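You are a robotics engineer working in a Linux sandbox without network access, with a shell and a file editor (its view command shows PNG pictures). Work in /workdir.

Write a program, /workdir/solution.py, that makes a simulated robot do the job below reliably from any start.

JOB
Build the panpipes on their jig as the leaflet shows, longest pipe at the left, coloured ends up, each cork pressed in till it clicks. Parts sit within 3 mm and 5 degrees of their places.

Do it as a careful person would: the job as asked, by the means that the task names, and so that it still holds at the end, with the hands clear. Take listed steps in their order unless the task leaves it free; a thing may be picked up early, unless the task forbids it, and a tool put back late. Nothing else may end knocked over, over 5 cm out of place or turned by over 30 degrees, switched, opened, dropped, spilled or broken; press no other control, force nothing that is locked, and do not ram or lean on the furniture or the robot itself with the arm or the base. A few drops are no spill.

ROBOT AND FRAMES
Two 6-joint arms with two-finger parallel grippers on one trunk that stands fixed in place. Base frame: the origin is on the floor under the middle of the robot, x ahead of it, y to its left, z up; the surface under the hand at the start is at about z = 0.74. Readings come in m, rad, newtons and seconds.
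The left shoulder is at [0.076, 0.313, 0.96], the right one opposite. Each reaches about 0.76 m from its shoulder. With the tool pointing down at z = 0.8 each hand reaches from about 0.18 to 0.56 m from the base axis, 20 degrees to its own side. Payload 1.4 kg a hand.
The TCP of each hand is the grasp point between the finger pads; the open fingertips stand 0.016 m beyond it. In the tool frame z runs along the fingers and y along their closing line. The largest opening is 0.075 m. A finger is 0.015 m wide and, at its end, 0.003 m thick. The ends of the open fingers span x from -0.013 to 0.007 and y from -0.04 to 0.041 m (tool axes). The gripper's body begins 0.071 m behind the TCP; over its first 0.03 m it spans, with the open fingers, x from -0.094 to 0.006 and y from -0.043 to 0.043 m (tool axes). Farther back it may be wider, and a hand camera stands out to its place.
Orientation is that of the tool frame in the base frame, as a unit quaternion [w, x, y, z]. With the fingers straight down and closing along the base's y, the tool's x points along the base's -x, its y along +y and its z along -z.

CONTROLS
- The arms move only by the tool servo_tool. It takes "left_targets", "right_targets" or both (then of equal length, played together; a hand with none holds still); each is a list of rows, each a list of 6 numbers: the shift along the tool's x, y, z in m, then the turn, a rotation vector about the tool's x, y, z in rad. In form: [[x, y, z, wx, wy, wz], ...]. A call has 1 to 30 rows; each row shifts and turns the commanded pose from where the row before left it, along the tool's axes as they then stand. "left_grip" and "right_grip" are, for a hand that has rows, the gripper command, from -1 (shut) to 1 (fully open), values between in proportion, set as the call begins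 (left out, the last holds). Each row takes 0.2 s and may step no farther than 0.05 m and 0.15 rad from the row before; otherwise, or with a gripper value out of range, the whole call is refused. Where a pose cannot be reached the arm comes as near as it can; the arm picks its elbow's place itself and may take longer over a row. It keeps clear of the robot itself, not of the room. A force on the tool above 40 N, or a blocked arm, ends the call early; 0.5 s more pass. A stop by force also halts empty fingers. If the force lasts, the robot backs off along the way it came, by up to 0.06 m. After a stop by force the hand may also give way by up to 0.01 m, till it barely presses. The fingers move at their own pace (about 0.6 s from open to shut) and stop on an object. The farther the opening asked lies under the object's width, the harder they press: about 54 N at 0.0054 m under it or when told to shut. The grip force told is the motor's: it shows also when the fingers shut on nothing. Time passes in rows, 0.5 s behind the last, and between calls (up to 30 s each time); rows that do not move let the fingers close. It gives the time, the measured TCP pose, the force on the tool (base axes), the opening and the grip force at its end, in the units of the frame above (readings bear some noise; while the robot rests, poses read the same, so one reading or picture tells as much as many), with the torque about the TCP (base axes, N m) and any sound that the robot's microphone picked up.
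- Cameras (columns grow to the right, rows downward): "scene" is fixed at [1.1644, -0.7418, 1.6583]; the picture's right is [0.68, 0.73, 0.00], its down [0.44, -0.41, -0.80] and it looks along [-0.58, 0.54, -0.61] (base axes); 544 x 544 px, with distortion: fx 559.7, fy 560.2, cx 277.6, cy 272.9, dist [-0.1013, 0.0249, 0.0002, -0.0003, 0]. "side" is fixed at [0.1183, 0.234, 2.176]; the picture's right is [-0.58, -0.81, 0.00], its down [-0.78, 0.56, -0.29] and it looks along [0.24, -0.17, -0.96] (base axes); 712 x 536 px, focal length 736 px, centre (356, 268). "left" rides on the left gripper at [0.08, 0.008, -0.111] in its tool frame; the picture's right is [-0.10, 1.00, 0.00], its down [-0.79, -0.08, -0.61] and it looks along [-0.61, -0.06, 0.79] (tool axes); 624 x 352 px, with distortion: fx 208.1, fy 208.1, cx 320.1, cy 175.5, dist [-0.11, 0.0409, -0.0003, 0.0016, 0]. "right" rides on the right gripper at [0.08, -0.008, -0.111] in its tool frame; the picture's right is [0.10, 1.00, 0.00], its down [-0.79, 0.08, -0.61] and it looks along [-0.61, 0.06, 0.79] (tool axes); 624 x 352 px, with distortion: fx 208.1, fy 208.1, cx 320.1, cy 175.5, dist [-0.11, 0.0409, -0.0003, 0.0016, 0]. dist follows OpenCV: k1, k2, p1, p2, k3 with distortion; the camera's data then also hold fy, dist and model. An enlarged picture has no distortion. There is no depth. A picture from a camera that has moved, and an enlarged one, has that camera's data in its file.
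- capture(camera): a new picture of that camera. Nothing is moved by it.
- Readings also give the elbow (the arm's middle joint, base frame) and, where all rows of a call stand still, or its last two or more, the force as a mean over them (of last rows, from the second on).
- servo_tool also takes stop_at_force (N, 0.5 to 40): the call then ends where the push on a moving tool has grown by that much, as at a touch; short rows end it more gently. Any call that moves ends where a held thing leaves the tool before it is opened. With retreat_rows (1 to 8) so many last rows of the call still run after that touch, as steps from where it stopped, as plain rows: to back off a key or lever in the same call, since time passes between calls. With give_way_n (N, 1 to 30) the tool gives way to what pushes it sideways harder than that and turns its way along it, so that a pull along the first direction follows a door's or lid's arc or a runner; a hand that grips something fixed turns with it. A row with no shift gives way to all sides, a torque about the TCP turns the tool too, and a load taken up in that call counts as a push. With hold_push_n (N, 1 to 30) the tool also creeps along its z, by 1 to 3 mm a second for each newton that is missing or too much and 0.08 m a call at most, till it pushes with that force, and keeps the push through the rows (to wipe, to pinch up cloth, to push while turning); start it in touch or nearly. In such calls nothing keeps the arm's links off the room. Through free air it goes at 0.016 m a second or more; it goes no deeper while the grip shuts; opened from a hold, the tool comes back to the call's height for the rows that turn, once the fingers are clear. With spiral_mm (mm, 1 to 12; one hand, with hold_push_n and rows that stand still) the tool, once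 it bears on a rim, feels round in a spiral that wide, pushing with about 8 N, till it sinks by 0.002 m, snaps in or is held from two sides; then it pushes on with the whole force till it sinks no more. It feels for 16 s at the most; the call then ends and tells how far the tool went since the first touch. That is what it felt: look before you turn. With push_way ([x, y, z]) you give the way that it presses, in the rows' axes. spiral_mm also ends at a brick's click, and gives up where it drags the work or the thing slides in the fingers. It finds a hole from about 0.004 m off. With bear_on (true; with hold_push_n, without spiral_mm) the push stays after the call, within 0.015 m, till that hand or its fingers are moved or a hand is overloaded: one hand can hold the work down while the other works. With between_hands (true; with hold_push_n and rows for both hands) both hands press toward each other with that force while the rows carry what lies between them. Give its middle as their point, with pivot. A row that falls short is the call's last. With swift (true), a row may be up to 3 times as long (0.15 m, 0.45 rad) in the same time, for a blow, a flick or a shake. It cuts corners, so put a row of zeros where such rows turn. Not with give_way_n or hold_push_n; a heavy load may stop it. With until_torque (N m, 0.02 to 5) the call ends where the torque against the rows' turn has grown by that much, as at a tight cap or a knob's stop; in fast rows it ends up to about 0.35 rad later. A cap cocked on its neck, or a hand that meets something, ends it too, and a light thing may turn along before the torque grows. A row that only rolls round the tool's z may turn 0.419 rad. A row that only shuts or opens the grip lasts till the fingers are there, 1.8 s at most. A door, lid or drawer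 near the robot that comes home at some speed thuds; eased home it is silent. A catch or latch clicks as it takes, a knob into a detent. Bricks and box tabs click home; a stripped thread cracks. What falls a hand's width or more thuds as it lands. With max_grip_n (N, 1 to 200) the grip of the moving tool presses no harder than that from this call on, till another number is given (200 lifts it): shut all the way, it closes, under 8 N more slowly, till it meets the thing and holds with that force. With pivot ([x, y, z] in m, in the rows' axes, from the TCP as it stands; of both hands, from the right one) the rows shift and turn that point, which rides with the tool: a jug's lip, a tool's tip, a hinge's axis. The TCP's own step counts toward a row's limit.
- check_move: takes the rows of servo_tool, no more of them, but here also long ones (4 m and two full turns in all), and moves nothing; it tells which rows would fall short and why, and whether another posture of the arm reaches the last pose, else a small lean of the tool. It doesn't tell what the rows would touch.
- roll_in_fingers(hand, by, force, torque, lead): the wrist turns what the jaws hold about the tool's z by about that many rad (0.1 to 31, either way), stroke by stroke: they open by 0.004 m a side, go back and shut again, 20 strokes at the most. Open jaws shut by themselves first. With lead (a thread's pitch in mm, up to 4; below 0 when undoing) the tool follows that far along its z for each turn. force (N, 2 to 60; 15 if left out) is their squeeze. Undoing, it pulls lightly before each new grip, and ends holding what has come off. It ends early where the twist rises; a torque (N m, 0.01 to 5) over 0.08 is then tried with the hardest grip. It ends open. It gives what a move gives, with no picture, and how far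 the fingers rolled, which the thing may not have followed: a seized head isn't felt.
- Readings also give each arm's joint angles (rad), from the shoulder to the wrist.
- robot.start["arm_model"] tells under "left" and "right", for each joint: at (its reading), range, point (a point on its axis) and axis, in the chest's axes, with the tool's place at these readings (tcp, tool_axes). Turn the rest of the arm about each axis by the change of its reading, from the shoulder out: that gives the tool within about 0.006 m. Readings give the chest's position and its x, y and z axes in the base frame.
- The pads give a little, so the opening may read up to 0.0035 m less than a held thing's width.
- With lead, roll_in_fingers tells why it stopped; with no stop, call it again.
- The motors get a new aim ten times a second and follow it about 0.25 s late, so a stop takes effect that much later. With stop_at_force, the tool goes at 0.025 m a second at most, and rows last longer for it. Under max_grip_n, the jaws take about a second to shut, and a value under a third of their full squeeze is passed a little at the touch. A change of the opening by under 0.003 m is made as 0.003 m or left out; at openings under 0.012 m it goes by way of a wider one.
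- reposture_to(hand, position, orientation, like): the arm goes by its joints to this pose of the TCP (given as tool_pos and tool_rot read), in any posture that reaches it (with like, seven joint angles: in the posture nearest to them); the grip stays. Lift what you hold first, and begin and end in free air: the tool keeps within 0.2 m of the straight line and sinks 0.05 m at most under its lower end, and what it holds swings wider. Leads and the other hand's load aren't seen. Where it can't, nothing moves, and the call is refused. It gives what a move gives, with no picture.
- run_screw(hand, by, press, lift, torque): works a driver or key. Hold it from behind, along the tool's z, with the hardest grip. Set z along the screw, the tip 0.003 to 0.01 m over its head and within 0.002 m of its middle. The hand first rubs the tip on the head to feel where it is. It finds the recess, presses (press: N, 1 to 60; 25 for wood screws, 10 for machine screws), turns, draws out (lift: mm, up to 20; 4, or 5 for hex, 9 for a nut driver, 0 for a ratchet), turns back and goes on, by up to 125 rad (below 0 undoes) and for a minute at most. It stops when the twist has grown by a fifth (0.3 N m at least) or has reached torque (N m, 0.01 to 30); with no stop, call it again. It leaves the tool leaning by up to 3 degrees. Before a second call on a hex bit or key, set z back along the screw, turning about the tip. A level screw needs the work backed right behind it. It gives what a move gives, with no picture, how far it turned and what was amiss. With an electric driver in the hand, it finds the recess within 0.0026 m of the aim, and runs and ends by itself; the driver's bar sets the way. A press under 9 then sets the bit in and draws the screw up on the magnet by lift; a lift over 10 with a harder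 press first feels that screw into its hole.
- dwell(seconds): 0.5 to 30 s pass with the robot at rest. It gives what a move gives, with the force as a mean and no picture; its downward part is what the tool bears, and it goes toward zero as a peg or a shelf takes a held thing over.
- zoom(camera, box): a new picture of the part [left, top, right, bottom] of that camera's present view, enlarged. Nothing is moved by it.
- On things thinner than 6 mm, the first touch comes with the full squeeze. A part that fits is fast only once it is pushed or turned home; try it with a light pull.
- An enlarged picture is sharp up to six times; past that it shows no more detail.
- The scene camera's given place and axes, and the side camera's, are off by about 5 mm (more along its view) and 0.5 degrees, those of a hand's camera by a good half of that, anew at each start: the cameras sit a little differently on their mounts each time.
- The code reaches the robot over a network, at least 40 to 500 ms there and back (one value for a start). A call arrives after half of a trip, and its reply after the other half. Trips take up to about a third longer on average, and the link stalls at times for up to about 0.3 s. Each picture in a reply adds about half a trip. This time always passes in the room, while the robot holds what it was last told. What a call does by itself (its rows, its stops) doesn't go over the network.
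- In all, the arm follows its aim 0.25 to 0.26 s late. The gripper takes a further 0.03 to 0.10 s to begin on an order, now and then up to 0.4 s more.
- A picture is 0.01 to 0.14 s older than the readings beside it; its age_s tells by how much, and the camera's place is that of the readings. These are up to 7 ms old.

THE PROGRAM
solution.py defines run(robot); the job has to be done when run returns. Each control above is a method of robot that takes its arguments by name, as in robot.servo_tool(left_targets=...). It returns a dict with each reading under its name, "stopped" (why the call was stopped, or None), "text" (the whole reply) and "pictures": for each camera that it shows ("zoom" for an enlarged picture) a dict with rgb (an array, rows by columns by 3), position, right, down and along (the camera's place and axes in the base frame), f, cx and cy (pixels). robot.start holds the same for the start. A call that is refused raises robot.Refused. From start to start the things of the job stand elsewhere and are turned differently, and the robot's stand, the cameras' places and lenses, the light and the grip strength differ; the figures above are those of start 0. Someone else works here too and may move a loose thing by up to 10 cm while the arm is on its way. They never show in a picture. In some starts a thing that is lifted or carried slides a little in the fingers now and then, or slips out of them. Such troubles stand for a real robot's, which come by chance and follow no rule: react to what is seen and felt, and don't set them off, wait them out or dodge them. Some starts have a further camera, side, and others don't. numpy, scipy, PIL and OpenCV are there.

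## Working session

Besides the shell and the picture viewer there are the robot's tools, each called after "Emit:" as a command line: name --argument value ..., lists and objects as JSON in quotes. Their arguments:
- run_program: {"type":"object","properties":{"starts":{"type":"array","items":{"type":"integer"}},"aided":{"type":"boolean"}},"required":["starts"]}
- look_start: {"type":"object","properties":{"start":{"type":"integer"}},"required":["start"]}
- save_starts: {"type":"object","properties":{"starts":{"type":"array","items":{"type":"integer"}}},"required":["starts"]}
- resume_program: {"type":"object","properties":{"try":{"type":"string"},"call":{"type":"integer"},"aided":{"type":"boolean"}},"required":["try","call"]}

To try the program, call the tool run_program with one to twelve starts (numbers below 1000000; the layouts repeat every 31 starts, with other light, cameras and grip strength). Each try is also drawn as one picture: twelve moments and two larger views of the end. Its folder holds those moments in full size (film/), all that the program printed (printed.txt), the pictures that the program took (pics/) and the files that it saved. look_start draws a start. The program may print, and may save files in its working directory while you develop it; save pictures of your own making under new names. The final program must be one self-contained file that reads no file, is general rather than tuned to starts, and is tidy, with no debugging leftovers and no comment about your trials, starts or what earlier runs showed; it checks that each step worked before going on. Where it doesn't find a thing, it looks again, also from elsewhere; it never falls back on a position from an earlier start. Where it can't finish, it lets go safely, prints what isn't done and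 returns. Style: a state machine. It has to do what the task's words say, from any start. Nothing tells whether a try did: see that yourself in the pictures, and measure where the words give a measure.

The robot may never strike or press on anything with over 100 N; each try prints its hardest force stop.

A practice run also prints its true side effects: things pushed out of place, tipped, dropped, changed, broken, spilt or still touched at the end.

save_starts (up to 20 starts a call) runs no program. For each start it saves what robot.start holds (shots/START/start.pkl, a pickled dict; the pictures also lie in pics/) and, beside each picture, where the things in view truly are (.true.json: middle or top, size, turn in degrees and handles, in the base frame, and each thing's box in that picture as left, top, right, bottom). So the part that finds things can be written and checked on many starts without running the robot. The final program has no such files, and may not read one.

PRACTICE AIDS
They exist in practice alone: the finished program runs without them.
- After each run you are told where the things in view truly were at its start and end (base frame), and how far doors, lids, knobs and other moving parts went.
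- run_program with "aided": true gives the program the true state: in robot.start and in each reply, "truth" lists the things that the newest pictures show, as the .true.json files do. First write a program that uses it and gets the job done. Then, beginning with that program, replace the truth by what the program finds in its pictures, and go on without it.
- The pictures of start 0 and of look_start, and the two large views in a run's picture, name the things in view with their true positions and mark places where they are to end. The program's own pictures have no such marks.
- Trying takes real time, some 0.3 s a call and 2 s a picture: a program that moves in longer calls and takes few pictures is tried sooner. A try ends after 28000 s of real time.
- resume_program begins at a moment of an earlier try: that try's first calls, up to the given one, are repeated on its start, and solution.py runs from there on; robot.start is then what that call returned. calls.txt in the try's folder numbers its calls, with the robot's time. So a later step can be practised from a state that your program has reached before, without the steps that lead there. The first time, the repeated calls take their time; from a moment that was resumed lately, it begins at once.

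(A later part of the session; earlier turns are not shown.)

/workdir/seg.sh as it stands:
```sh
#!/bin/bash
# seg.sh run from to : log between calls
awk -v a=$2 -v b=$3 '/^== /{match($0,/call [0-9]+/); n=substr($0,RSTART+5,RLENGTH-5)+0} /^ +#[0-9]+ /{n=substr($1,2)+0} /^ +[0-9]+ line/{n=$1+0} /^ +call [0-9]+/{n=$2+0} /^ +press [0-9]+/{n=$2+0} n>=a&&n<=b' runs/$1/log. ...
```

```bash
cd /workdir && ./seg.sh 037_start55 605 665 170 | grep -v "jig 0\.\|pipe [0-9] 0\." | head -120
```

```text
 605 line err [-0.1 -0.2 -1.3] turn [-0.04 0.1 0.09] F [ 0.2 -0.2 -1.5] gap 17
 606 line err [-0.3 -0.4 -0.8] turn [ 0.02 -0.12 0.13] F [ 3. 0.6 -0.7] gap 17
 #607 cork 0.70/64 [-1.7 0.3 -1.2 0.0 -0.0 -0.1]
 follow cork True [-1.7 0.3 -1.2 0.0 -0.0 -0.1]
== carry (call 607, 1407s) mem 184/290
 #610 cork 0.55/27 [-0.1 -0.0 0.1 0.1 -0.0 0.0]
 #611 cork 0.76/34 [-0.3 -0.2 0.6 0.0 0.2 -0.1]
 #610 cork 0.57/47 [-0.1 0.1 0.1 -0.3 0.0 -0.0]
 #611 cork 0.68/46 [1.9 0.2 -0.5 0.0 -0.3 -0.0]
 gate 9: part vs seat [-0.8 0.4 27. ] turn [-0.29 -0.13 0.6 ]
 holding h81/t75 watcher at [224.9 36.7 933.8]
== insert (call 611, 1425s) mem 211/290
 612 line h=15.0 err [-1.1 1.2 -0.9] turn [0.15 0.24 0.53] F [-0.5 -1.1 2.6] gap 17
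 613 line h=15.0 err [-1. -0.3 -1.5] turn [ 0.01 0.3 -0.1 ] F [-0.1 -0.4 -1. ] gap 17
 614 line h=15.0 err [-1.2 -0.2 -1. ] turn [ 0.02 0.31 -0.02] F [ 1.4 0.7 -1.3] gap 17
 #615 cork 0.47/10 BAD [-0.0 0.0 0.0 0.0 -0.1 0.0]
 #616 cork 0.82/34 [-0.0 -0.1 0.2 0.1 0.1 -0.0]
 #615 cork 0.69/45 [-0.1 0.1 0.1 -0.2 -0.2 -0.0]
 #616 cork 0.74/40 [0.7 0.1 -0.1 -0.0 -0.1 -0.0]
 gate 9: part vs seat [-1.6 0. 13.8] turn [-0.03 0.42 0.13]
 617 line h=11.5 err [-0.9 -0.1 1.3] turn [0. 0.34 0.03] F [-0.7 -0.5 2. ] gap 17
 618 line h=11.5 err [-0.8 0.3 0.5] turn [0.23 0.22 0.15] F [-0.2 -0.1 0.9] gap 17
 619 line h=8.0 err [-0.4 0.2 0.4] turn [ 0.22 0.32 -0.04] F [-1.6 -0.4 1. ] gap 17
 620 line h=5.0 err [-0.4 0.3 1.1] turn [0.28 0.16 0.09] F [-1.2 0.3 0.4] gap 17
 #622 cork 0.69/33 [-0.0 -0.0 0.2 0.1 0.1 -0.0]
 #621 cork 0.59/34 [-0.0 -0.0 -0.0 -0.2 -0.2 -0.0]
 #622 cork 0.69/24 [0.7 0.1 -0.1 -0.2 0.1 -0.0]
 gate 9: part vs seat [-0.3 -0.1 6.6] turn [0.23 0.42 0.09]
 623 line h=1.5 err [0.4 0. 1.6] turn [ 0.29 -0.03 0.08] F [0.8 0.2 1.4] gap 17
== release (call 623, 1449s) mem 215/290
 #627 cork 0.48/27 BAD [-0.1 -0.2 0.2 -0.1 -0.1 0.0]
 #628 cork 0.83/44 [-0.0 -0.0 0.2 -0.0 0.2 -0.0]
 #627 cork 0.77/20 [-0.0 -0.0 0.0 0.1 0.0 0.1]
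 #628 cork 0.86/32 [-0.0 0.0 -0.0 -0.1 -0.0 0.1]
 follow cork True [0.0 -0.0 -13.7 -0.5 0.0 0.1]
 #631 cork 0.82/57 [0.3 -0.2 -0.4 -0.0 0.1 -0.0]
 #631 cork 0.58/48 [0.1 0.2 0.1 0.0 1.0 -0.4]
!! MISHAP the cork is not seen in its place
== recover (call 631, 1465s) mem 233/290
== choose (call 631, 1465s) mem 233/290
## cork at [ 575.9 -175.9 749. ] cost 4.0 right w18 h-79/t31 -> pipe 5 [448.4 74. 865.3] 
== approach (call 631, 1466s) mem 253/290
 #634 cork block 0.96/138 [-1.4 2.6 -1.4 0.4 0.3 0.2]
 #634 cork 0.81/87 [0.3 -1.7 -1.1 -0.8 0.3 -0.1]
 follow cork True [0.2 -1.4 -0.7 -0.7 0.0 -0.0]
 635 line err [-0.7 -0.3 0.5] turn [-0.19 -0.11 0.09] F [ 3.4 1.3 -0.5] gap 27
 #636 cork block 0.93/124 [-0.4 1.0 0.5 0.0 0.2 0.1]
 #636 cork 0.80/82 [0.1 -0.1 -0.4 -0.4 0.4 -0.1]
 637 line err [-0.3 -0.7 -0.6] turn [-0.31 -0.17 0.13] F [-2.1 -1.2 0.4] gap 27
== grasp (call 637, 1481s) mem 253/290
 638 line err [ 0.9 -0. 0.8] turn [-0.22 -0.23 0.21] F [-0.8 -0.5 -0.8] gap 27
 639 line err [ 0.4 -0.2 -0.1] turn [-0.47 0.37 0.25] F [ 2.4 1.4 -0.3] gap 27
 642 line err [ 0. 0. -1.7] turn [ 0.05 -0.16 0.05] F [ 3. 0.7 -0.2] gap 17
 643 line err [0.5 0.5 1. ] turn [0.05 0.02 0.1 ] F [-2.8 -0.9 -0.8] gap 17
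 #644 cork 0.69/44 [-1.3 0.6 -1.3 0.2 -0.2 -0.0]
 follow cork True [-1.2 0.6 -1.3 0.2 -0.2 -0.0]
== carry (call 644, 1493s) mem 179/290
 #647 cork 0.79/35 [-0.2 -0.0 0.1 -0.0 -0.1 0.0]
 #648 cork 0.74/45 [-0.3 0.1 0.5 0.4 0.2 0.0]
 #647 cork 0.68/30 [-0.2 0.1 -0.0 0.1 0.4 -0.0]
 #648 cork 0.73/49 [0.6 -0.2 1.4 -0.5 -0.1 -0.0]
 gate 9: part vs seat [-1.3 -1.6 26.8] turn [-0.87 1.05 -0.11]
 holding h-69/t59 watcher at [305.9 211.4 928.2]
== insert (call 648, 1510s) mem 187/290
 649 line h=15.0 err [-0.6 1.6 7.5] turn [1.62 0.53 0.17] F [-3.3 -1.5 3.3] gap 17
 650 line h=15.0 err [-0.9 2.7 7.7] turn [2.18 0.76 0.23] F [ 0.9 -0.4 3.7] gap 17
 651 line h=15.0 err [-0.7 2.2 7. ] turn [1.76 0.51 0.25] F [-3.5 -1. 4. ] gap 17
!! MISHAP the right arm does not get where it is sent
== recover (call 651, 1519s) mem 187/290
== carry (call 652, 1523s) mem 187/290
 #656 cork 0.78/40 [0.0 0.5 0.3 -0.3 -0.0 -0.0]
 #657 cork 0.76/36 [-0.6 0.3 0.3 -0.2 0.1 0.0]
 #656 cork 0.76/29 [-0.0 0.1 0.0 0.1 0.1 -0.0]
 #657 cork 0.59/45 [0.2 -0.0 0.9 -0.1 -0.0 -0.0]
 gate 9: part vs seat [ 0.3 -2.1 23.4] turn [-0.74 -0.36 -0.28]
 holding h-69/t59 watcher at [200.3 33.6 926.4]
== insert (call 657, 1544s) mem 241/290
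 658 line h=15.0 err [0.9 2. 7.4] turn [1.72 0.34 0.24] F [-4.2 -1.4 3.1] gap 17
 659 line h=15.0 err [-0.5 1.8 7.3] turn [2.07 0.34 0.51] F [ 3.6 -0.4 5. ] gap 17
 660 line h=15.0 err [-0.4 1.8 7. ] turn [1.79 0.22 0.46] F [ 2.4 -0.2 4.7] gap 17
!! MISHAP the right arm does not get where it is sent
== recover (call 660, 1552s) mem 241/290
== set_aside (call 661, 1555s) mem 241/290
== carry (call 661, 1556s) mem 241/290
 #664 cork 0.70/45 [-0.0 0.0 -0.2 -0.0 0.1 -0.0]
 holding h44/t30 watcher at [ 150.9 391.4 1114. ]
== insert (call 664, 1573s) mem 179/290
 665 line h=6.0 err [ 2.4 -1.7 -0.1] turn [-0.7 -0.71 -0.79] F [-0.6 0. 1. ] gap 17
```

```bash
cd /workdir && cat src/70_control.py
```

```text
# ---------------------------------------------------------------- moving an arm

class Mishap(Exception):
    """A step did not go as planned."""


def read_pose(reply, hand):
    w, x, y, z = reply[f"{hand}_tool_rot"]
    return pose(Rotation.from_quat([x, y, z, w]).as_matrix(), reply[f"{hand}_tool_pos"])


class Arm:
    """One arm. Poses given to it are true ones: it allows for its joints' errors and for their lag.

    Its frames: the chain of joints, their play, the tool (with the noise of one reading) and the camera.
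    aim is the commanded pose, and lead tells for each joint how far the command has to be ahead of it.
    goal is where it last set out for; shunned are the goals at which things have gone wrong.
    """

    PLAY, CREEP, NOISE, MOUNT = spread(0.7, 0.25), spread(0.08, 0.03), spread(0.17, 0.05), spread(3.0, 0.35)
    STIFFNESS = np.array([250.0, 300.0, 300.0, 20.0, 13.0, 13.0])
    STICTION = np.array([0, 0, 0, 0, 0.35, 0.35]) * DEG
    WIDEST, ROW_LIMITS, MOST_MISS, FREE_FORCE = 75, (0.048, 0.145), 0.004, 15.0
    SOUNDS = {"snap": "click", "click": "click", "thud": "thud"}

    def __init__(self, robot, hand, belief, heard):
        self.robot, self.hand, self.belief, self.heard = robot, hand, belief, heard
        self.reply = robot.start
        self.read = self.aim = read_pose(robot.start, hand)
        self.lead = np.zeros(6)
        self.lens = View(robot.start["pictures"][hand])
        self.chain = Chain(hand, self.read)
        self.play = Frame(self.chain, np.eye(4))
        self.tool = Frame(self.play, np.eye(4))
        self.camera = Frame(self.tool, inv(self.read) @ self.lens.pose)
        for frame, cov in ((self.chain, Chain.DOUBT), (self.play, self.PLAY), (self.tool, self.NOISE), (self.camera, self.MOUNT)):
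            belief.restart(frame, cov)
        self.load, self.goal, self.shunned = None, self.read, []

    @property
    def pose(self):
        return self.tool.pose

    @property
    def gap(self):
        return int(round(self.reply[f"{self.hand}_finger_gap"] / MM))

    @property
    def force(self):
        return np.array(self.reply[f"{self.hand}_ft_force"], float)

    def bodies(self, fine=False, T=None):
        """The arm's bodies as they look, or with room round them; with the tool where it is, or at the pose T."""
        frames = self.chain.frames[:6] + [self.pose] if T is None else link_poses(self.hand, self.angles_for(T))
        links, hand = (LINKS, hand_shape(self.gap)) if fine else (LINK_BULKS, HAND_BULK)
        return [(shape, frames[j]) for j, shape in links.items()] + [(hand, frames[6]), (CAMERA_STALK, frames[6])]

    def take_reading(self, reply, swings=()):
        self.reply, read, before = reply, read_pose(reply, self.hand), self.chain.read_q
        if np.array_equal(read, self.read):
            return
        self.read = read
        self.chain.read(read, swings)
        moved = np.abs(self.chain.read_q - before)
        keep, keep_backlash = np.exp(-norm(moved) / 0.6), 0.85 * np.exp(-moved[0] / (4 * Chain.BACKLASH))
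        self.belief.loosen(self.chain, (1 - keep_backlash ** 2) * Chain.BACKLASH_DOUBT, 1 - (1 - keep_backlash) * np.eye(12)[6])
        self.play.local, self.tool.local = to_pose(keep * to_step(self.play.local)), np.eye(4)
        self.belief.loosen(self.play, (1 - keep ** 2) * self.PLAY + self.CREEP, keep)
        self.belief.restart(self.tool, self.NOISE)

    def listen(self, reply):
        self.heard.update({kind for word, kind in self.SOUNDS.items() if word in str(reply.get("heard"))})

    def angles_for(self, T):
        return joint_angles(self.hand, T @ inv(self.play.local))[0]

    def servo(self, aims, opening=None, **how):
        """Command a series of poses in one call; the opening is in mm."""
        if opening is not None:
            how[f"{self.hand}_grip"] = float(np.clip(2 * opening / self.WIDEST - 1, -1, 1))
        rows = [to_step(inv(a) @ b).tolist() for a, b in zip([self.aim] + aims, aims)]
        reply = self.robot.servo_tool(**{f"{self.hand}_targets": rows}, **how)
        swings = joint_angles(self.hand, np.array(aims))[0][:, 0] - self.lead[0]
        self.take_reading(reply, swings[np.abs(swings - swings[-1]) > 3 * Chain.BACKLASH])
        self.aim = aims[-1]
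        self.listen(reply)
        if reply["stopped"] or "out of reach" in reply["text"]:
            self.aim, self.lead = self.read, np.zeros(6)
            raise Mishap(f"the {self.hand} arm was stopped: {reply['stopped'] or 'it could go no farther'}")

    def follow(self, qs, **how):
        """Go through rows of true joint angles, and come to rest."""
        motors = qs - np.array([self.chain.bias(q - self.chain.errors[:6]) for q in qs])
        swings = np.r_[[self.chain.q[0]] * 3, qs[:, 0]]
        motors[:, 0] += Chain.BACKLASH * np.clip((swings[3:] - swings[:-3]) / (0.1 * DEG), -1, 1)
        aims = [self.aim]
        for aim in link_poses(self.hand, np.clip(motors + self.lead, JOINT_LOW, JOINT_HIGH))[6]:
            last, step = aims[-1], to_step(inv(aims[-1]) @ aim)
            count = int(max(norm(step[:3]) / self.ROW_LIMITS[0], norm(step[3:]) / self.ROW_LIMITS[1])) + 1
            aims += [blend(last, aim, (k + 1) / count) for k in range(count)]
        aims = aims[1:] + aims[-1:] * 2
        for chunk in np.array_split(np.array(aims), (len(aims) + 29) // 30):
            self.servo(list(chunk), **how)

    def trim(self, gain):
        """In free air: note how far the joints stay behind their aim."""
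        change = joint_angles(self.hand, self.aim)[0] - self.chain.read_q - self.lead
        self.lead = self.lead + gain * np.where(self.STICTION > 0, 0.6, 1) * change

    def line(self, T, stride=0.008, point=(0, 0, 0), **how):
        """Go straight to a pose, by at most stride in each row.

        A wrist joint that is nearly right would only stick and then jump: it stays, and the others bring the point home.
        """
        step = to_step(inv(self.pose) @ T)
        count = int(max(norm(step[:3]), 0.15 * norm(step[3:])) / stride) + 1
        qs = self.angles_for(np.array([blend(self.pose, T, (k + 1) / count) for k in range(count)]))
        change = np.where(np.abs(self.chain.q - qs[-1]) < self.STICTION, self.chain.q - qs[-1], 0)
        slopes = point_slopes(link_poses(self.hand, qs[-1]), apply(T, point))
        shifts = np.array([[1, 0, 0, 0, 0, 0], [0, 1, 0, -1, 0, 0], [0, 0, 1, -1, 0, 0]])
        change -= np.linalg.lstsq((shifts @ slopes).T, change @ slopes, rcond=0.05)[0] @ shifts
        self.follow(qs + np.outer(np.arange(1, count + 1) / count, change), **how)

    def glide(self, T, within=1.0, stride=0.008, points=((0, 0, 0),), tries=3, **how):
        """Go straight through free air, and correct till points of the tool are within so many mm of their goals."""
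        for _ in range(tries):
            far = norm(T[:3, 3] - self.pose[:3, 3]) > 0.01
            self.line(T, stride, np.mean(points, 0), **how)
            self.trim(0.6 if far else 0.35)
            miss = np.linalg.norm((apply(self.pose, points) - apply(T, points)) * (1, 1, 0.6), axis=1).max()
            if miss < within * MM or miss > self.MOST_MISS and norm(self.force) > self.FREE_FORCE:
                break
        if miss > self.MOST_MISS:
            raise Mishap(f"the {self.hand} arm does not get where it is sent")

    def rise(self, height):
        self.line(raised(self.pose, height), 0.006)
        self.trim(0.6)

    def travel(self, T, space, **how):
        """Go to a pose by a free way, slowly where it is narrow."""
        self.goal, corners = T, space.path(self.chain.q, self.angles_for(T))
        if corners is None:
            raise Mishap(f"the {self.hand} arm finds no free way")
        qs = np.vstack([np.linspace(a, b, int(np.abs(b - a).max() / 0.008) + 2)[:-1] for a, b in zip(corners, corners[1:])]
                       + [corners[-1]])
        tool = link_poses(self.hand, qs)[6]
        marks = apply(tool, np.array([[0, 0, 0.05], [0, 0, -0.1], [0.08, 0, -0.1], [-0.09, 0, -0.1]]))
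        turns = np.linalg.norm(np.diff(tool[:, :3, :3], axis=0), axis=(1, 2)) / np.sqrt(2)
        lengths = np.maximum(np.linalg.norm(np.diff(marks, axis=0), axis=-1).max(1), 0.33 * turns) + 1e-7
        along = np.cumsum(lengths)
        speeds = np.clip(1.3 * space.clearance(qs[1:]), 0.008, 0.036)
        speeds[[0, -1]] = 0.008
        speeds = np.sqrt((speeds ** 2 + 0.016 * np.abs(along[:, None] - along)).min(1))
        times = np.r_[0, np.cumsum(lengths / speeds)]
        ticks = np.linspace(0, times[-1], int(times[-1]) + 2)[1:]
        self.follow(np.array([np.interp(ticks, times, column) for column in qs.T]).T, **how)
        self.trim(0.7)

    def bear_down(self, T, point, forces):
        """Hold a point of the tool over where the pose T has it and press down, harder and harder, till something clicks."""
        lead, start, wound, clicks = self.lead, self.pose, np.zeros(6), self.heard["click"]
        for force in forces:
            sunk = min(apply(self.pose, point)[2] - apply(T, point)[2], 0)
            qs = self.angles_for(raised(T, sunk))
            slopes = point_slopes(link_poses(self.hand, qs), apply(T, point))
            self.lead = lead + wound - force * slopes[:, 2] / self.STIFFNESS
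            self.follow(qs[None])
            if self.heard["click"] > clicks or self.force[2] > forces[-1]:
                break
            wound += 0.6 * (self.angles_for(raised(T, apply(self.pose, point)[2] - apply(T, point)[2])) - self.chain.q)
        self.lead = lead
        self.follow(self.angles_for(T)[None])
        self.line(start)
        return self.heard["click"] > clicks

    def set_fingers(self, opening, **how):
        self.servo([self.aim], opening, **how)
        self.servo([self.aim] * 2)

    def set_down(self):
        """Lower what is held till it touches something, let go of it and draw back."""
        start = self.pose
        with contextlib.suppress(Mishap):
            self.line(raised(start, TABLE + 0.012 - start[2, 3]), 0.004, stop_at_force=8)
        self.set_fingers(min(self.gap + 12, self.WIDEST), max_grip_n=200)
        self.load = None
        self.line(start)

    def fingertips(self):
        return apply(self.pose, np.array([(x, e * (self.gap / 2 + 3), z) for e in (-1, 1) for x, z in ((6, TIP), (-16, 2))]) * MM)

    def picture(self, points, margin, blinds):
        """A picture of the hand's camera, enlarged on the points."""
        local = apply(inv(self.camera.pose), points)
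        pixels, size = self.lens.to_pixels(local), self.lens.size
        pad = margin * self.lens.f / max(np.median(local[:, 2]), 0.05)
        low, high = np.clip(pixels.min(0) - pad, 0, size), np.clip(pixels.max(0) + pad, 0, size)
        half = np.clip(((high - low) / size).max(), 1 / 6, 0.98) * size / 2
        middle = np.clip((low + high) / 2, half, size - half)
        reply = self.robot.zoom(camera=self.hand, box=[int(v) for v in np.r_[middle - half, middle + half]])
        self.listen(reply)
        return View(reply["pictures"]["zoom"], self.camera, blinds).update()
```

```bash
cd /workdir && cat ov.py; python3 ov.py 37s55 627 628 631 622
```

```text
import sys,cv2,numpy as np,glob,os
ims=[]
for n in sys.argv[1:]:
    if 's' in n:
        a,b=n.split('s'); run=f'/workdir/runs/{int(a):03d}_start{b}'; continue
    f=f'{run}/o{int(n):04d}.jpg'
    ims.append(cv2.imread(f) if os.path.exists(f) else np.zeros((352,624,3),np.uint8))
ims=[cv2.resize(i,(624,352)) for i in ims]
if len(ims)%2: ims.append(ims[0]*0)
cv2.imwrite('/workdir/v/ov.png',np.vstack([np.hstack(ims[i:i+2]) for i in range(0,len(ims),2)]))
```

```bash
cd /workdir && cat src/40_vision.py
```

```text
# ---------------------------------------------------------------- pictures and edge fitting

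CLEAR_EDGE, ENOUGH_SEEN, OVERLAP = 0.035, 15, 0.006


class View:
    """A picture with its camera; blinds() gives the robot's own bodies as (shape, pose).

    A view with a frame takes its pose from what is believed about that frame.
    """

    def __init__(self, picture, frame=None, blinds=list):
        self.rgb = np.asarray(picture["rgb"])
        axes = np.array([picture["right"], picture["down"], picture["along"]], float).T
        self.pose = pose(Rotation.from_matrix(axes).as_matrix(), picture["position"])
        self.f, self.fy = picture["f"], picture.get("fy", picture["f"])
        self.centre = np.array([picture["cx"], picture["cy"]]) - 0.5
        self.lens = picture.get("dist")
        self.size = np.array(self.rgb.shape[1::-1])
        self.frame, self.blinds = frame, blinds
        self._cache = {}

    def update(self):
        self.pose = self.frame.pose
        return self

    def _cached(self, key, make):
        if key not in self._cache:
            self._cache[key] = make()
        return self._cache[key]

    def to_pixels(self, local):
        """Pixels of points given in the camera's frame."""
        depth = np.maximum(local[..., 2], 1e-3)
        x, y = local[..., 0] / depth, local[..., 1] / depth
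        if self.lens is not None:
            k1, k2, p1, p2, k3 = self.lens
            r2 = np.minimum(x * x + y * y, 4.0)
            gain = 1 + r2 * (k1 + r2 * (k2 + r2 * k3))
            x, y = (x * gain + 2 * p1 * x * y + p2 * (r2 + 2 * x * x),
                    y * gain + 2 * p2 * x * y + p1 * (r2 + 2 * y * y))
        return np.stack([x * self.f, y * self.fy], -1) + self.centre

    def project(self, points):
        return self.to_pixels(apply(inv(self.pose), points))

    def inside(self, pixels, border=3):
        return ((pixels > border) & (pixels < self.size - 1 - border)).all(-1)

    def covered(self, points, others=()):
        """Which points the robot or one of the other bodies hides."""
        eye = self.pose[:3, 3]
        return hidden(points, eye, self.blinds(), 1.2 * MM) | hidden(points, eye, others, -0.2 * MM)

    def shows(self, points, others):
        return self.inside(self.project(points)) & ~self.covered(points, others)

    def tinted(self, tint):
        """Per pixel: how strongly it has the tint."""
        def make():
            logs = np.log(cv2.GaussianBlur(self.rgb.astype(np.float32), (0, 0), 0.8) + 12)
            return logs @ np.float32(tint)
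        return self._cached(("tinted", tint), make)

    def stands_out(self, tint):
        """Per pixel, from 0 to 1: how far it stands out from the table by the tint."""
        def make():
            image = self.tinted(tint)
            return np.clip(image - ndimage.median_filter(image[::12, ::12], 17).repeat(12, 0).repeat(12, 1)
                           [:image.shape[0], :image.shape[1]] - 0.4, 0, 1)
        return self._cached(("stands out", tint), make)

    def gradients(self):
        """Gradients of brightness, yellowness and warmth, relative to the light round about."""
        def make():
            image = cv2.GaussianBlur(self.rgb.astype(np.float32), (0, 0), 0.6)
            light = cv2.GaussianBlur(image, (0, 0), 7) + 15
            mix = np.float32([[1 / 3, 1 / 3, 1 / 3], [-1.1, 2.2, -1.1], [0.6, 0, -0.6]])
            return [cv2.transform(cv2.Scharr(image, cv2.CV_32F, dx, 1 - dx) / (32 * light), mix) for dx in (1, 0)]
        return self._cached("gradients", make)

    def edge_strength(self, pixels, normals):
        """How strongly an edge with the given normal shows at each pixel."""
        gx, gy = (sample(g, pixels) for g in self.gradients())
        nx, ny = normals[:, None, None, 0], normals[:, None, None, 1]
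        across = ((gx * nx + gy * ny) ** 2).sum(-1)
        along = ((gx * ny - gy * nx) ** 2).sum(-1)
        return np.sqrt(across) * (across / (across + along + 1e-9)) ** 2

    def edge_maps(self, blur, tint):
        """How near (per cent) each pixel is to a clear edge: 8 maps by its normal, then 16 for edges where the tint ends."""
        def spread_out(strength):
            disc = cv2.getStructuringElement(cv2.MORPH_ELLIPSE, (2 * blur + 1, 2 * blur + 1))
            near = cv2.GaussianBlur(cv2.dilate(strength, disc), (0, 0), 0.5 * blur + 0.3)
            return np.round(100 * near - 70 * cv2.blur(near, (25, 25))).astype(np.int8)

        def directed():
            gx, gy = (cv2.GaussianBlur(g, (0, 0), 0.6) for g in self.gradients())
            xx, xy, yy = (gx * gx).sum(-1), (gx * gy).sum(-1), (gy * gy).sum(-1)
            total = xx + yy + 1e-9
            clear = total / (total + CLEAR_EDGE ** 2)
            return [clear * ((c * c * xx + 2 * c * s * xy + s * s * yy) / total) ** 5 for c, s in COMPASS[:8]]

        def make():
            plain = self._cached("directed", directed)
            maps = list(self._cached(("plain", blur), lambda: [spread_out(m) for m in plain]))
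            if tint:
                image = cv2.GaussianBlur(self.tinted(tint), (0, 0), 0.8)
                fx, fy = (cv2.Scharr(image, cv2.CV_32F, dx, 1 - dx) / -9 for dx in (1, 0))
                maps += [spread_out(plain[k % 8] * np.clip(c * fx + s * fy, 0.15, 1)) for k, (c, s) in enumerate(COMPASS)]
            return np.array(maps)
        return self._cached(("maps", blur, tint), make)


COMPASS = np.float32([(np.cos(a), np.sin(a)) for a in np.arange(16) * np.pi / 8])


def sample(image, pixels):
    return cv2.remap(image, pixels.astype(np.float32), None, cv2.INTER_LINEAR, borderMode=cv2.BORDER_REPLICATE)


class Outline:
    """The visible edge samples of a shape in one view, with their pixel motion per step of its pose."""

    def __init__(self, view, shape, T, others=(), border=3, limit=900):
        eye = view.pose[:3, 3]
        points, tangents, outward, weights, keep = shape.outline(apply(inv(T), eye))
        keep = np.flatnonzero(keep & view.inside(view.project(apply(T, points)), border))
        keep = keep[np.linspace(0, len(keep) - 1, min(len(keep), limit)).astype(int)]
        self.in_frame = float(weights[keep].sum())
        keep = keep[~hidden(apply(T, points[keep]), eye, [(shape, T)], -0.25 * MM)]
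        keep = keep[~view.covered(apply(T, points[keep]), others)]
        self.view, self.tint, self.index, self.points = view, shape.tint, keep, points[keep]
        world = apply(T, self.points)
        self.pixels = view.project(world)
        moves = np.stack([view.project(world + 1e-5 * axis) - self.pixels for axis in T[:3, :3].T], -1) / 1e-5
        along, out = ((moves @ v[keep][..., None])[..., 0] for v in (tangents, outward))
        normals = unit(along[:, ::-1] * [1, -1])
        self.normals = normals * np.where((normals * out).sum(1) < 0, -1, 1)[:, None]
        scale = view.f / np.linalg.norm(world - eye, axis=1)
        self.weights = weights[keep] * np.minimum(1, 1.5 * np.linalg.norm(along, axis=1) / scale)
        self.moves = np.concatenate([moves, np.cross(self.points[:, None], moves)], -1)
        self.slopes = (self.normals[:, None] @ self.moves)[:, 0]
        self.rim = outward[keep].any(1)
        self.signed = self.rim & (shape.tint is not None)
        if self.signed.any():
            beside = apply(T, self.points + 0.7 * MM * outward[keep])
            alike = [(shape, T)] + [(s, X) for s, X in others if s.tint == shape.tint]
            backed = hidden(beside + 0.2 * unit(beside - eye), eye, alike) & (shape.edges[keep, 13] != PAINTED)
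            self.signed &= ~backed
            self.weights = self.weights * np.where(backed, 0.5, 1)

    def peaks(self, reach):
        """Offsets along each normal, and the strength of the edge crests found there."""
        offsets = np.arange(-reach - 2, reach + 2.1, 0.5)
        pixels = self.pixels[:, None] + offsets[:, None] * self.normals[:, None]
        tracks = [pixels + k * self.normals[:, None, ::-1] * [1, -1] for k in (-1.2, 0, 1.2)]
        strength = sum(self.view.edge_strength(track, self.normals) for track in tracks) / 3
        before, here, after = strength[:, 2:-6], strength[:, 4:-4], strength[:, 6:-2]
        crest = (here > strength[:, 3:-5]) & (here >= strength[:, 5:-3])
        fine = np.clip(0.5 * (before - after) / np.minimum(before - 2 * here + after, -1e-9), -0.5, 0.5)
        clear = crest * here ** 2 / (here ** 2 + CLEAR_EDGE ** 2)
        if self.tint:
            tint = sum(sample(self.view.tinted(self.tint), track) for track in tracks) / 3
            clear = clear * np.where(self.signed[:, None], np.clip(1.3 * (tint[:, :-8] - tint[:, 8:]), 0.15, 1), 1)
        return offsets[4:-4] + fine, clear

    def rate(self, pixels, blur):
        """For trial positions (trials, samples, 2) of the samples: the weighted sum of their nearness to edges."""
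        at = (pixels + 0.5).astype(int)
        compass = np.round(np.arctan2(self.normals[:, 1], self.normals[:, 0]) * 8 / np.pi).astype(int)
        x, y = (np.clip(at[..., k], 0, self.view.size[k] - 1) for k in (0, 1))
        near = self.view.edge_maps(blur, self.tint)[np.where(self.signed, 8 + compass % 16, compass % 8), y, x]
        return (near * (x == at[..., 0]) * (y == at[..., 1])) @ self.weights / 100


class Fit:
    """A fitted pose, its covariance, the share of the outline found on edges, and how much was in view."""

    def __init__(self, T, cov, share=0.0, seen=0.0):
        self.pose, self.cov, self.share, self.seen = T, cov, share, seen
        self.merit = share * seen / (seen + 8)
        self.accepted = False

    def __bool__(self):
        return self.accepted

    def reaches(self, share):
        return bool(self.share >= share and self.seen >= ENOUGH_SEEN)


def match_edges(offsets, strength, expected, width):
    """Soft choice among the crests on each normal: (offset, confidence)."""
    votes = strength * np.exp(-0.5 * ((offsets - expected[:, None]) / width) ** 2)
    total = votes.sum(1)
    return (votes * offsets).sum(1) / (total + 1e-9), total / (total + 0.2)


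def refine(shape, T, views, cov, others=(), anchor=None, widths=(2.5, 1.5, 0.9)):
    """Pull a shape's outline onto the nearest edges; cov is the uncertainty of the pose anchor.

    A seventh unknown lets the whole outline swell or shrink a little, as blur and shading make it do.
    """
    anchor = T if anchor is None else anchor
    stiffness = np.linalg.inv(linalg.block_diag(cov, 0.4 ** 2))
    for width in widths:
        outlines = [o for o in (Outline(v, shape, T, others) for v in views) if len(o.index)]
        if sum(len(o.index) for o in outlines) < 8:
            return Fit(anchor, cov)
        offsets, strength = (np.vstack(x) for x in zip(*[o.peaks(int(3 * width) + 1) for o in outlines]))
        slopes = np.vstack([np.c_[o.slopes, o.rim] for o in outlines])
        weights = np.concatenate([o.weights for o in outlines])
        trust = weights * min(0.5, 40 / weights.sum()) / (0.6 * width) ** 2
        drift, step = np.r_[to_step(inv(anchor) @ T), 0], np.zeros(7)
        for _ in range(8):
            found, sure = match_edges(offsets, strength, slopes @ step, width)
            information = slopes.T @ (slopes * (trust * sure)[:, None]) + stiffness
            step = np.linalg.solve(information, slopes.T @ (trust * sure * found) - stiffness @ drift)
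        T = T @ to_pose(step[:6])
    on_edge = (strength * np.exp(-0.5 * (offsets - (slopes @ step)[:, None]) ** 2)).max(1)
    share = float(weights @ np.minimum(1, on_edge * 1.5) / weights.sum())
    return Fit(T, np.linalg.inv(information)[:6, :6], share, float(weights.sum()))


def best_apart(places, values, count, apart):
    """Indices of the highest values whose places lie apart from each other."""
    chosen = []
    for k in np.argsort(-values)[:3000]:
        if not chosen or np.linalg.norm(places[chosen] - places[k], axis=1).min() > apart:
            chosen.append(k)
            if len(chosen) == count:
                break
    return np.array(chosen, int)


def search(shape, T, views, cov, others=(), tries=3):
    """Find a shape anywhere within the uncertainty cov of its pose T, then refine it."""
    rng = np.random.default_rng(0)
    outlines = [o for o in (Outline(v, shape, T, others, border=-25, limit=260) for v in views) if len(o.index)]
    if sum(len(o.index) for o in outlines) < 8:
        return Fit(T, cov)
    root = np.linalg.cholesky(cov)
    motion = np.vstack([o.slopes for o in outlines]) @ root
    pixels, axes = np.linalg.eigh(motion.T @ motion / len(motion))
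    pixels, root = np.sqrt(np.maximum(pixels, 1e-6)), root @ axes

    def score(samples, blur):
        steps = samples @ root.T
        total = sum(o.rate(o.pixels + np.tensordot(steps, o.moves, (1, 2)), blur) for o in outlines)
        return total / sum(o.weights.sum() for o in outlines) - 0.002 * (samples ** 2).sum(1)

    samples = rng.normal(size=(int(np.clip(np.prod(1 + pixels / 1.5) * 6, 100, 8000)), 6)) * 1.15
    samples[0] = 0
    samples = samples[best_apart(samples * pixels, score(samples, 3), min(24, len(samples) // 20), 3.0)]
    for blur, stride in ((3, 4.0), (3, 3.0), (3, 2.0), (1, 1.5), (1, 1.0), (1, 0.6)):
        moved = samples[:, None] + rng.normal(size=(len(samples), 60, 6)) * np.minimum(0.6, stride / pixels)
        moved[:, 0] = samples
        values = score(moved.reshape(-1, 6), blur).reshape(len(samples), -1)
        samples, values = moved[np.arange(len(samples)), values.argmax(1)], values.max(1)
    fits = [refine(shape, T @ to_pose(root @ samples[k]), views, cov, others, anchor=T)
            for k in best_apart(samples * pixels, values, tries, 2.0)
            if values[k] >= values.max() - 0.2 * abs(values.max())]
    return max(fits, key=lambda fit: fit.share)


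def sweep(shape, stances, views, region, step, count, others=(), tile=0.1):
    """The likeliest poses of a shape that rests in one of the stances, anywhere in a region (x0, x1, y0, y1)."""
    x, y = np.meshgrid(np.arange(region[0], region[1], step), np.arange(region[2], region[3], step))
    grid = np.c_[x.ravel(), y.ravel(), np.zeros(x.size)]
    tiles = np.floor((grid[:, :2] - grid[0, :2]) / tile) @ (1, 1000)
    core = shape.balls[np.linspace(0, len(shape.balls) - 1, min(len(shape.balls), 9)).astype(int), :3]
    shown = [unexplained(v, shape.tint, others) for v in views] if shape.tint else []
    found = []
    for stance in stances:
        colour = np.zeros(len(grid))
        for view, image in zip(views, shown):
            colour += sample(image, view.project(grid[:, None] + apply(stance, core))).mean(1) / len(views)
        likely = colour > max(0.2, np.sort(colour)[-min(len(colour), 150 * count)]) if shown else colour == 0
        for key in np.unique(tiles[likely]):
            index = np.flatnonzero(likely & (tiles == key))
            middle = grid[index].mean(0)
            total, weight = 0.0, 1e-9
            for view in views:
                o = Outline(view, shape, shift(middle) @ stance, others, limit=110)
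                total = total + o.rate(view.project(grid[index, None] + apply(stance, o.points)), 3)
                weight += o.weights.sum() + 0.15 * o.in_frame + 2
            values = total / weight + 0.2 * colour[index]
            found += [(values[k], shift(grid[index[k]]) @ stance) for k in np.argsort(-values)[:25]]
    if not found:
        return []
    values, poses = (np.array(column) for column in zip(*found))
    middles = apply(poses, (shape.low + shape.high)[None] / 2)[:, 0]
    return list(poses[best_apart(middles, values - (gaps_to(shape, poses, others) < -OVERLAP), count, 3 * step)])


def unexplained(view, tint, others):
    """Where the view shows the tint, apart from where the known bodies of that tint are."""
    image = view.stands_out(tint).copy()
    for shape, T in others:
        if shape.tint == tint or shape.tint is None and tint == YELLOW:
            for centre, half, radius in zip(shape.solids[:, :3], shape.solids[:, 3:6], shape.solids[:, 6]):
                if shape.tint or radius or shape is not BLOCK:
                    corners = centre + (half + [radius, radius, 0]) * list(itertools.product((-1, 1), repeat=3))
                    pixels = np.clip(view.project(apply(T, corners)), -5000, 5000).astype(np.int32)
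                    cv2.fillConvexPoly(image, cv2.convexHull(pixels), 0.0)
    return image
```

View /workdir/v/ov.png

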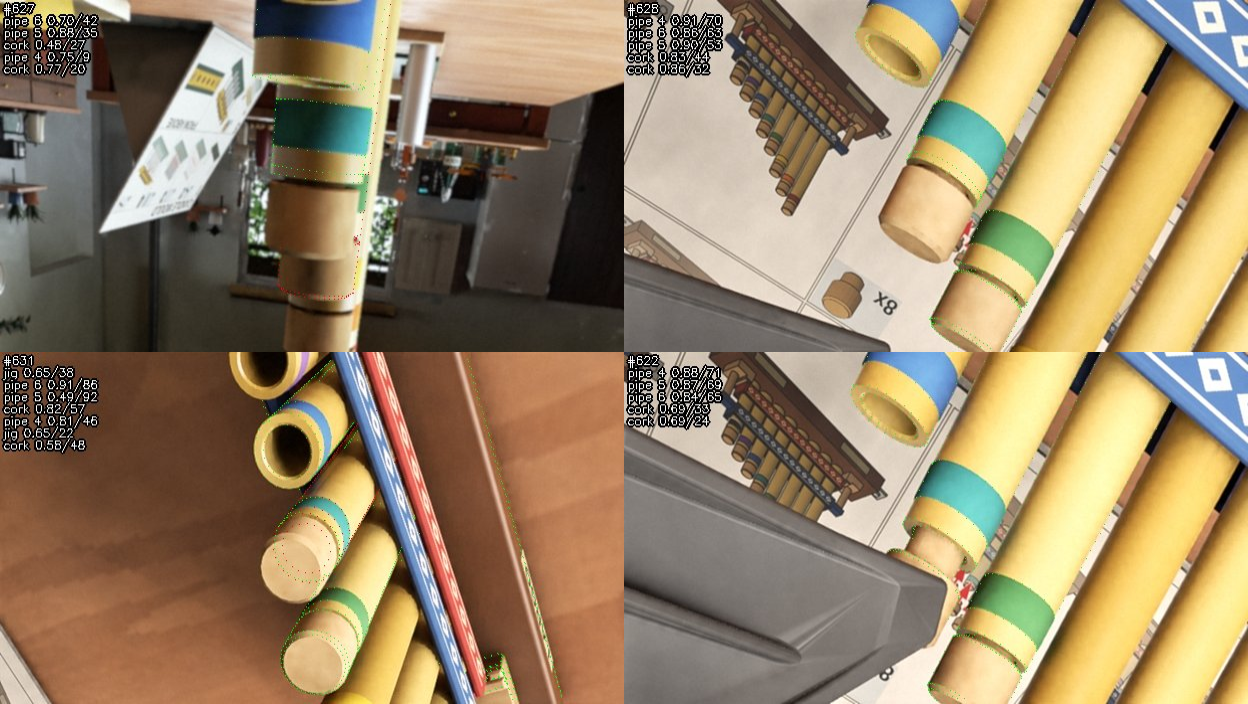

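```bash
cd /workdir && ./seg.sh 037_start50 58 69 150 | head -40; echo ......; ./seg.sh 037_start50 712 726 150 | head -40; for s in 56 59; do echo ... $s; grep -n "count_corks\|^== search\|^== choose" runs/037_start$s/log.txt | head -3; grep -A1 "find cork" runs/037_start$s/log.txt | grep -v "^--" | paste - - | cut -c1-150; done
```

```text
 #61 jig 0.94/373 [-0.0 0.4 0.9 0.1 0.1 0.2]
 #62 jig 0.93/363 [-0.0 0.1 -0.0 -0.0 -0.1 -0.0]
 #61 plain band 0.86/218 [0.2 0.3 -0.4 -0.0 -0.2 0.2]
 #62 plain band 0.80/396 [0.3 -0.3 -0.1 0.0 0.2 0.0]
 sits 0.5
== choose (call 62, 153s) mem 219/259
## pipe 4 at [415.6 405.8 810.5] cost 0.0 left w18 h62/t0 -> jig [456.3 91.4 759.9] 
== approach (call 62, 153s) mem 219/259
 #65 pipe stand 0.12/381 BAD [-9.8 1.4 -8.6 -0.5 1.4 0.1]
 follow pipe stand False [0.0 0.0 0.0 0.0 0.0 0.0]
 #65 pipe 4 0.17/106 BAD [-12.5 -3.1 -8.0 -0.7 1.7 -0.0]
 follow pipe 4 False [0.0 0.0 0.0 0.0 0.0 0.0]
!! MISHAP the pipe stand is not where it was
== recover (call 65, 164s) mem 219/259
== choose (call 65, 164s) mem 219/259
== search (call 65, 164s) mem 219/259
 #67 jig 0.80/308 [-2.5 3.5 -0.6 -0.5 -0.3 -0.1]
 #67 cork block 0.86/154 [1.5 0.4 4.6 -0.4 -0.5 0.2]
 #67 find pipe stand 0.89/371 
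 at [402.8 367.6 763.3] yaw 2 1.6s
== choose (call 67, 170s) mem 219/259
## pipe 4 at [400.6 419.6 810.5] cost 0.0 left w18 h122/t0 -> jig [452.3 94.1 759.8] 
== approach (call 67, 170s) mem 219/259
......
 #715 jig 0.99/135 [-0.0 0.3 -0.3 0.1 -0.0 -0.0]
 #715 pipe 8 0.88/57 [0.0 -0.1 0.4 -0.1 -0.1 -0.0]
 #715 cork 0.83/47 [-0.1 -0.1 0.3 -0.1 -0.1 -0.0]
 #715 pipe 7 0.83/41 [-0.3 -0.2 0.1 -0.0 -0.0 -0.0]
 #715 pipe 6 0.75/32 [0.1 -0.0 0.1 -0.1 0.0 -0.0]
 #716 pipe 8 0.85/74 [-0.0 0.0 -0.0 -0.1 -0.1 0.0]
 #716 cork 0.84/57 [-0.0 0.0 0.1 -0.0 0.1 0.0]
 #716 pipe 6 0.85/53 [-0.0 -0.1 0.0 -0.0 0.0 0.0]
 #716 jig 0.77/24 [-0.0 0.1 -0.0 0.0 0.0 0.0]
 #716 pipe 7 0.88/43 [-0.1 -0.1 -0.1 -0.0 -0.1 0.0]
 #715 cork 0.86/51 [0.2 1.0 0.5 -0.1 0.1 -0.0]
 #716 cork 0.84/57 [-0.1 -0.7 0.9 0.1 0.3 0.0]
 sits 0.9
== choose (call 716, 1757s) mem 187/367
## cork at [502.6 -47.2 749.4] cost 4.0 left w18 h25/t45 -> table [ 350.4 -248.4 749. ] DETOUR
== approach (call 716, 1759s) mem 239/367
 #719 jig 0.87/77 [0.3 -1.1 -0.5 -0.5 0.3 -0.2]
 #719 cork block 0.91/65 [1.3 0.7 -0.8 0.1 -0.1 0.3]
 #719 cork 0.02/91 BAD [-0.0 -0.1 -0.0 -0.1 0.0 0.0]
 follow cork False [0.0 0.0 0.0 0.0 0.0 0.0]
!! MISHAP the cork is not where it was
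== recover (call 719, 1769s) mem 179/367
== choose (call 719, 1769s) mem 179/367
== search (call 719, 1769s) mem 179/367
 #722 cork block 0.97/308 [-1.4 2.1 -0.1 0.0 0.1 0.2]
 #722 jig 0.96/40 [-1.5 1.6 0.9 0.2 0.1 0.2]
 #722 find cork 0.89/87 
 at [ 445.2 -103.1 749. ] yaw 31 1.0s
== choose (call 722, 1780s) mem 179/367
## cork at [ 445.2 -103.1 749. ] cost 4.1 right w18 h31/t0 -> table [ 281.5 -200.2 749. ] DETOUR
== approach (call 722, 1781s) mem 208/367
 #724 cork block 0.90/98 [1.7 1.7 0.4 0.3 -0.1 0.2]
 #724 jig 0.88/41 [-1.8 0.4 1.2 0.1 0.1 0.2]
 #724 cork 0.81/93 [-0.1 -0.1 0.2 -0.4 -0.2 0.0]
 725 line err [ 0.1 -1.1 1.4] turn [-0.32 0.13 -0.18] F [-1.1 -1. 0.4] gap 27
 726 line err [-1.7 -1.1 -1.6] turn [-0.02 -0.01 -0.17] F [ 3.5 2.7 -1.9] gap 27
... 56
18:== choose (call 10, 53s) mem 209/267
19:== count_corks (call 10, 53s) mem 209/267
35:== choose (call 11, 57s) mem 209/267
   #8 find cork block 0.78/383  sd[0.1 0.1 0.1 0.1 0.1 0.1]	      at [ 495.2 -256.1  749. ] yaw -0 5.3s
   #11 find cork 0.87/86  sd[0.1 0.1 0.1 0.1 0.1 0.1]	      at [ 427.4 -330.5  749. ] yaw -168 0.5s
   #11 find cork 0.85/90  sd[0.1 0.1 0.1 0.1 0.1 0.1]	      at [ 391.7 -279.7  749. ] yaw 91 0.5s
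   #11 find cork 0.84/94  sd[0.1 0.1 0.1 0.1 0.1 0.1]	      at [ 412.5 -187.   749. ] yaw -86 0.5s
   #11 find cork 0.83/101  sd[0.1 0.1 0.1 0.1 0.1 0.1]	      at [ 489.7 -158.4  749. ] yaw -5 0.4s
   #11 find cork 0.82/90  sd[0.1 0.1 0.1 0.1 0.1 0.1]	      at [ 553.2 -363.5  749. ] yaw 47 0.4s
   #11 find cork 0.82/86  sd[0.1 0.1 0.1 0.1 0.1 0.1]	      at [ 590.9 -242.4  749. ] yaw 95 0.3s
   #729 find cork 0.74/85  sd[0.1 0.1 0.1 0.1 0.1 0.1]	      at [291.8  10.8 749. ] yaw -37 1.7s
   #763 find cork 0.76/91  sd[0.1 0.1 0.1 0.1 0.1 0.1]	      at [329.2 -26.9 749. ] yaw -117 1.7s
... 59
18:== choose (call 10, 48s) mem 211/278
19:== count_corks (call 10, 48s) mem 211/278
35:== choose (call 11, 53s) mem 211/278
   #8 find cork block 0.79/383  sd[0.1 0.1 0.1 0.1 0.1 0.1]	      at [ 536.1 -215.6  749. ] yaw -0 3.6s
   #11 find cork 0.90/89  sd[0.1 0.1 0.1 0.1 0.1 0.1]	      at [ 575.3 -141.7  749. ] yaw -131 0.8s
   #11 find cork 0.87/91  sd[0.1 0.1 0.1 0.1 0.1 0.1]	      at [ 637.3 -193.9  749. ] yaw -163 1.0s
   #11 find cork 0.87/92  sd[0.1 0.1 0.1 0.1 0.1 0.1]	      at [ 633.9 -121.7  749. ] yaw -152 0.4s
   #11 find cork 0.85/98  sd[0.1 0.1 0.1 0.1 0.1 0.1]	      at [ 458.1 -269.8  749. ] yaw 2 0.8s
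   #11 find cork 0.78/75  sd[0.1 0.1 0.1 0.1 0.1 0.1]	      at [ 626.2 -251.4  749. ] yaw 100 0.7s
   #11 find cork 0.67/90  sd[0.1 0.1 0.1 0.1 0.1 0.1]	      at [463.2 -93.4 749. ] yaw 81 0.5s
   #787 find cork 0.80/85  sd[0.1 0.1 0.1 0.1 0.1 0.1]	      at [307.2  45.4 749. ] yaw -132 1.2s
```

```bash
cd /workdir && grep "^## pipe\|pipe stand 0\|ARM JUMP" runs/037_start50/log.txt | head -30 | cut -c1-110; python3 ov.py 37s50 65 67 37s56 727 729
```

```text
   #7 find pipe stand 0.90/529  sd[0.1 0.1 0.1 0.1 0.1 0.1]
   #16 pipe stand 0.88/173 [-5.7 -0.1 0.5 0.0 0.0 -0.4] sd[0.3 0.9 0.5 0.2 0.2 0.2]
   #22 pipe stand 0.85/179 [-0.7 0.0 1.2 0.1 0.3 0.0] sd[0.3 0.7 0.3 0.2 0.2 0.2]
   #26 pipe stand 0.92/72 [-0.1 0.2 -0.4 -0.1 0.2 0.1] sd[0.3 0.7 0.5 0.2 0.2 0.2]
## pipe 4 at [415.6 405.8 810.5] cost 0.0 left w18 h62/t0 -> jig [456.3  91.4 759.9] 
   #65 pipe stand 0.12/381 BAD [-9.8 1.4 -8.6 -0.5 1.4 0.1] sd[0.3 0.3 0.5 0.1 0.2 0.2]
   #67 find pipe stand 0.89/371  sd[0.1 0.1 0.1 0.1 0.1 0.1]
## pipe 4 at [400.6 419.6 810.5] cost 0.0 left w18 h122/t0 -> jig [452.3  94.1 759.8] 
   #70 pipe stand 0.87/340 [1.2 -1.1 -3.2 -0.8 -0.5 0.2] sd[0.2 0.2 0.2 0.1 0.1 0.1]
   #73 pipe stand 0.87/351 [-0.4 -1.0 -0.3 -0.3 -0.2 -0.1] sd[0.1 0.2 0.2 0.1 0.1 0.1]
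## pipe 3 at [450.9 422.3 821.1] cost 0.1 left w18 h3/t12 -> jig [450.4 117.3 759.7] 
   #108 pipe stand 0.92/485 [3.5 0.3 -1.2 0.1 -0.6 -0.0] sd[0.3 0.2 0.2 0.1 0.1 0.1]
   #110 pipe stand 0.91/479 [0.9 0.6 -0.1 0.0 -0.2 -0.0] sd[0.2 0.2 0.1 0.1 0.1 0.1]
## pipe 2 at [455.  319.3 829.1] cost 0.1 left w18 h3/t12 -> jig [449.3 139.8 759.7] 
   #147 pipe stand 0.92/320 [4.1 -1.7 -0.4 0.1 -0.7 0.1] sd[0.3 0.2 0.3 0.1 0.1 0.1]
   #150 pipe stand 0.92/322 [0.8 -0.6 -0.5 0.0 -0.1 -0.0] sd[0.2 0.2 0.2 0.1 0.1 0.1]
## pipe 1 at [451.9 371.2 838.1] cost 0.2 left w18 h123/t15 -> jig [447.9 162.  759.6] 
   #187 pipe stand 0.81/290 [1.5 -0.9 0.6 -0.2 -0.2 0.2] sd[0.2 0.2 0.3 0.1 0.1 0.1]
   #189 pipe stand 0.82/283 [0.1 -0.3 -0.0 -0.0 0.0 -0.1] sd[0.2 0.2 0.3 0.1 0.1 0.1]
## pipe 5 at [402.5 316.8 804.6] cost 0.1 left w18 h3/t0 -> jig [449.4  78.4 759.8] 
   #222 pipe stand 0.85/137 [0.7 -1.1 0.2 0.3 -0.5 0.3] sd[0.2 0.1 0.2 0.1 0.1 0.1]
   #225 pipe stand 0.83/146 [0.7 -0.0 0.3 0.2 -0.2 0.0] sd[0.2 0.1 0.2 0.1 0.1 0.1]
## pipe 6 at [347.3 366.2 797.1] cost 0.1 left w18 h3/t0 -> jig [449.8  58.2 759.8] 
   #256 pipe stand 0.78/210 [-1.2 -0.8 0.5 -0.2 -0.1 0.1] sd[0.2 0.2 0.2 0.1 0.1 0.1]
   #259 pipe stand 0.79/212 [-0.4 -0.3 0.1 -0.1 0.0 0.1] sd[0.2 0.1 0.2 0.1 0.1 0.1]
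## pipe 7 at [349.9 314.2 792.6] cost 0.3 left w18 h3/t0 -> jig [450.6  37.1 759.8] 
   #306 pipe stand 0.71/158 [0.1 -0.6 0.2 0.4 -0.3 0.6] sd[0.1 0.1 0.2 0.1 0.1 0.1]
   #308 pipe stand 0.66/138 [0.3 -0.1 -0.3 0.1 -0.1 0.1] sd[0.1 0.1 0.2 0.1 0.1 0.1]
## pipe 8 at [344.2 417.5 788.7] cost 0.6 left w18 h3/t0 -> jig [451.4  15.9 759.8] 
   #342 pipe stand 0.62/99 [-2.7 -0.2 2.4 -0.6 0.1 -0.3] sd[0.3 0.2 0.4 0.1 0.1 0.1]
```

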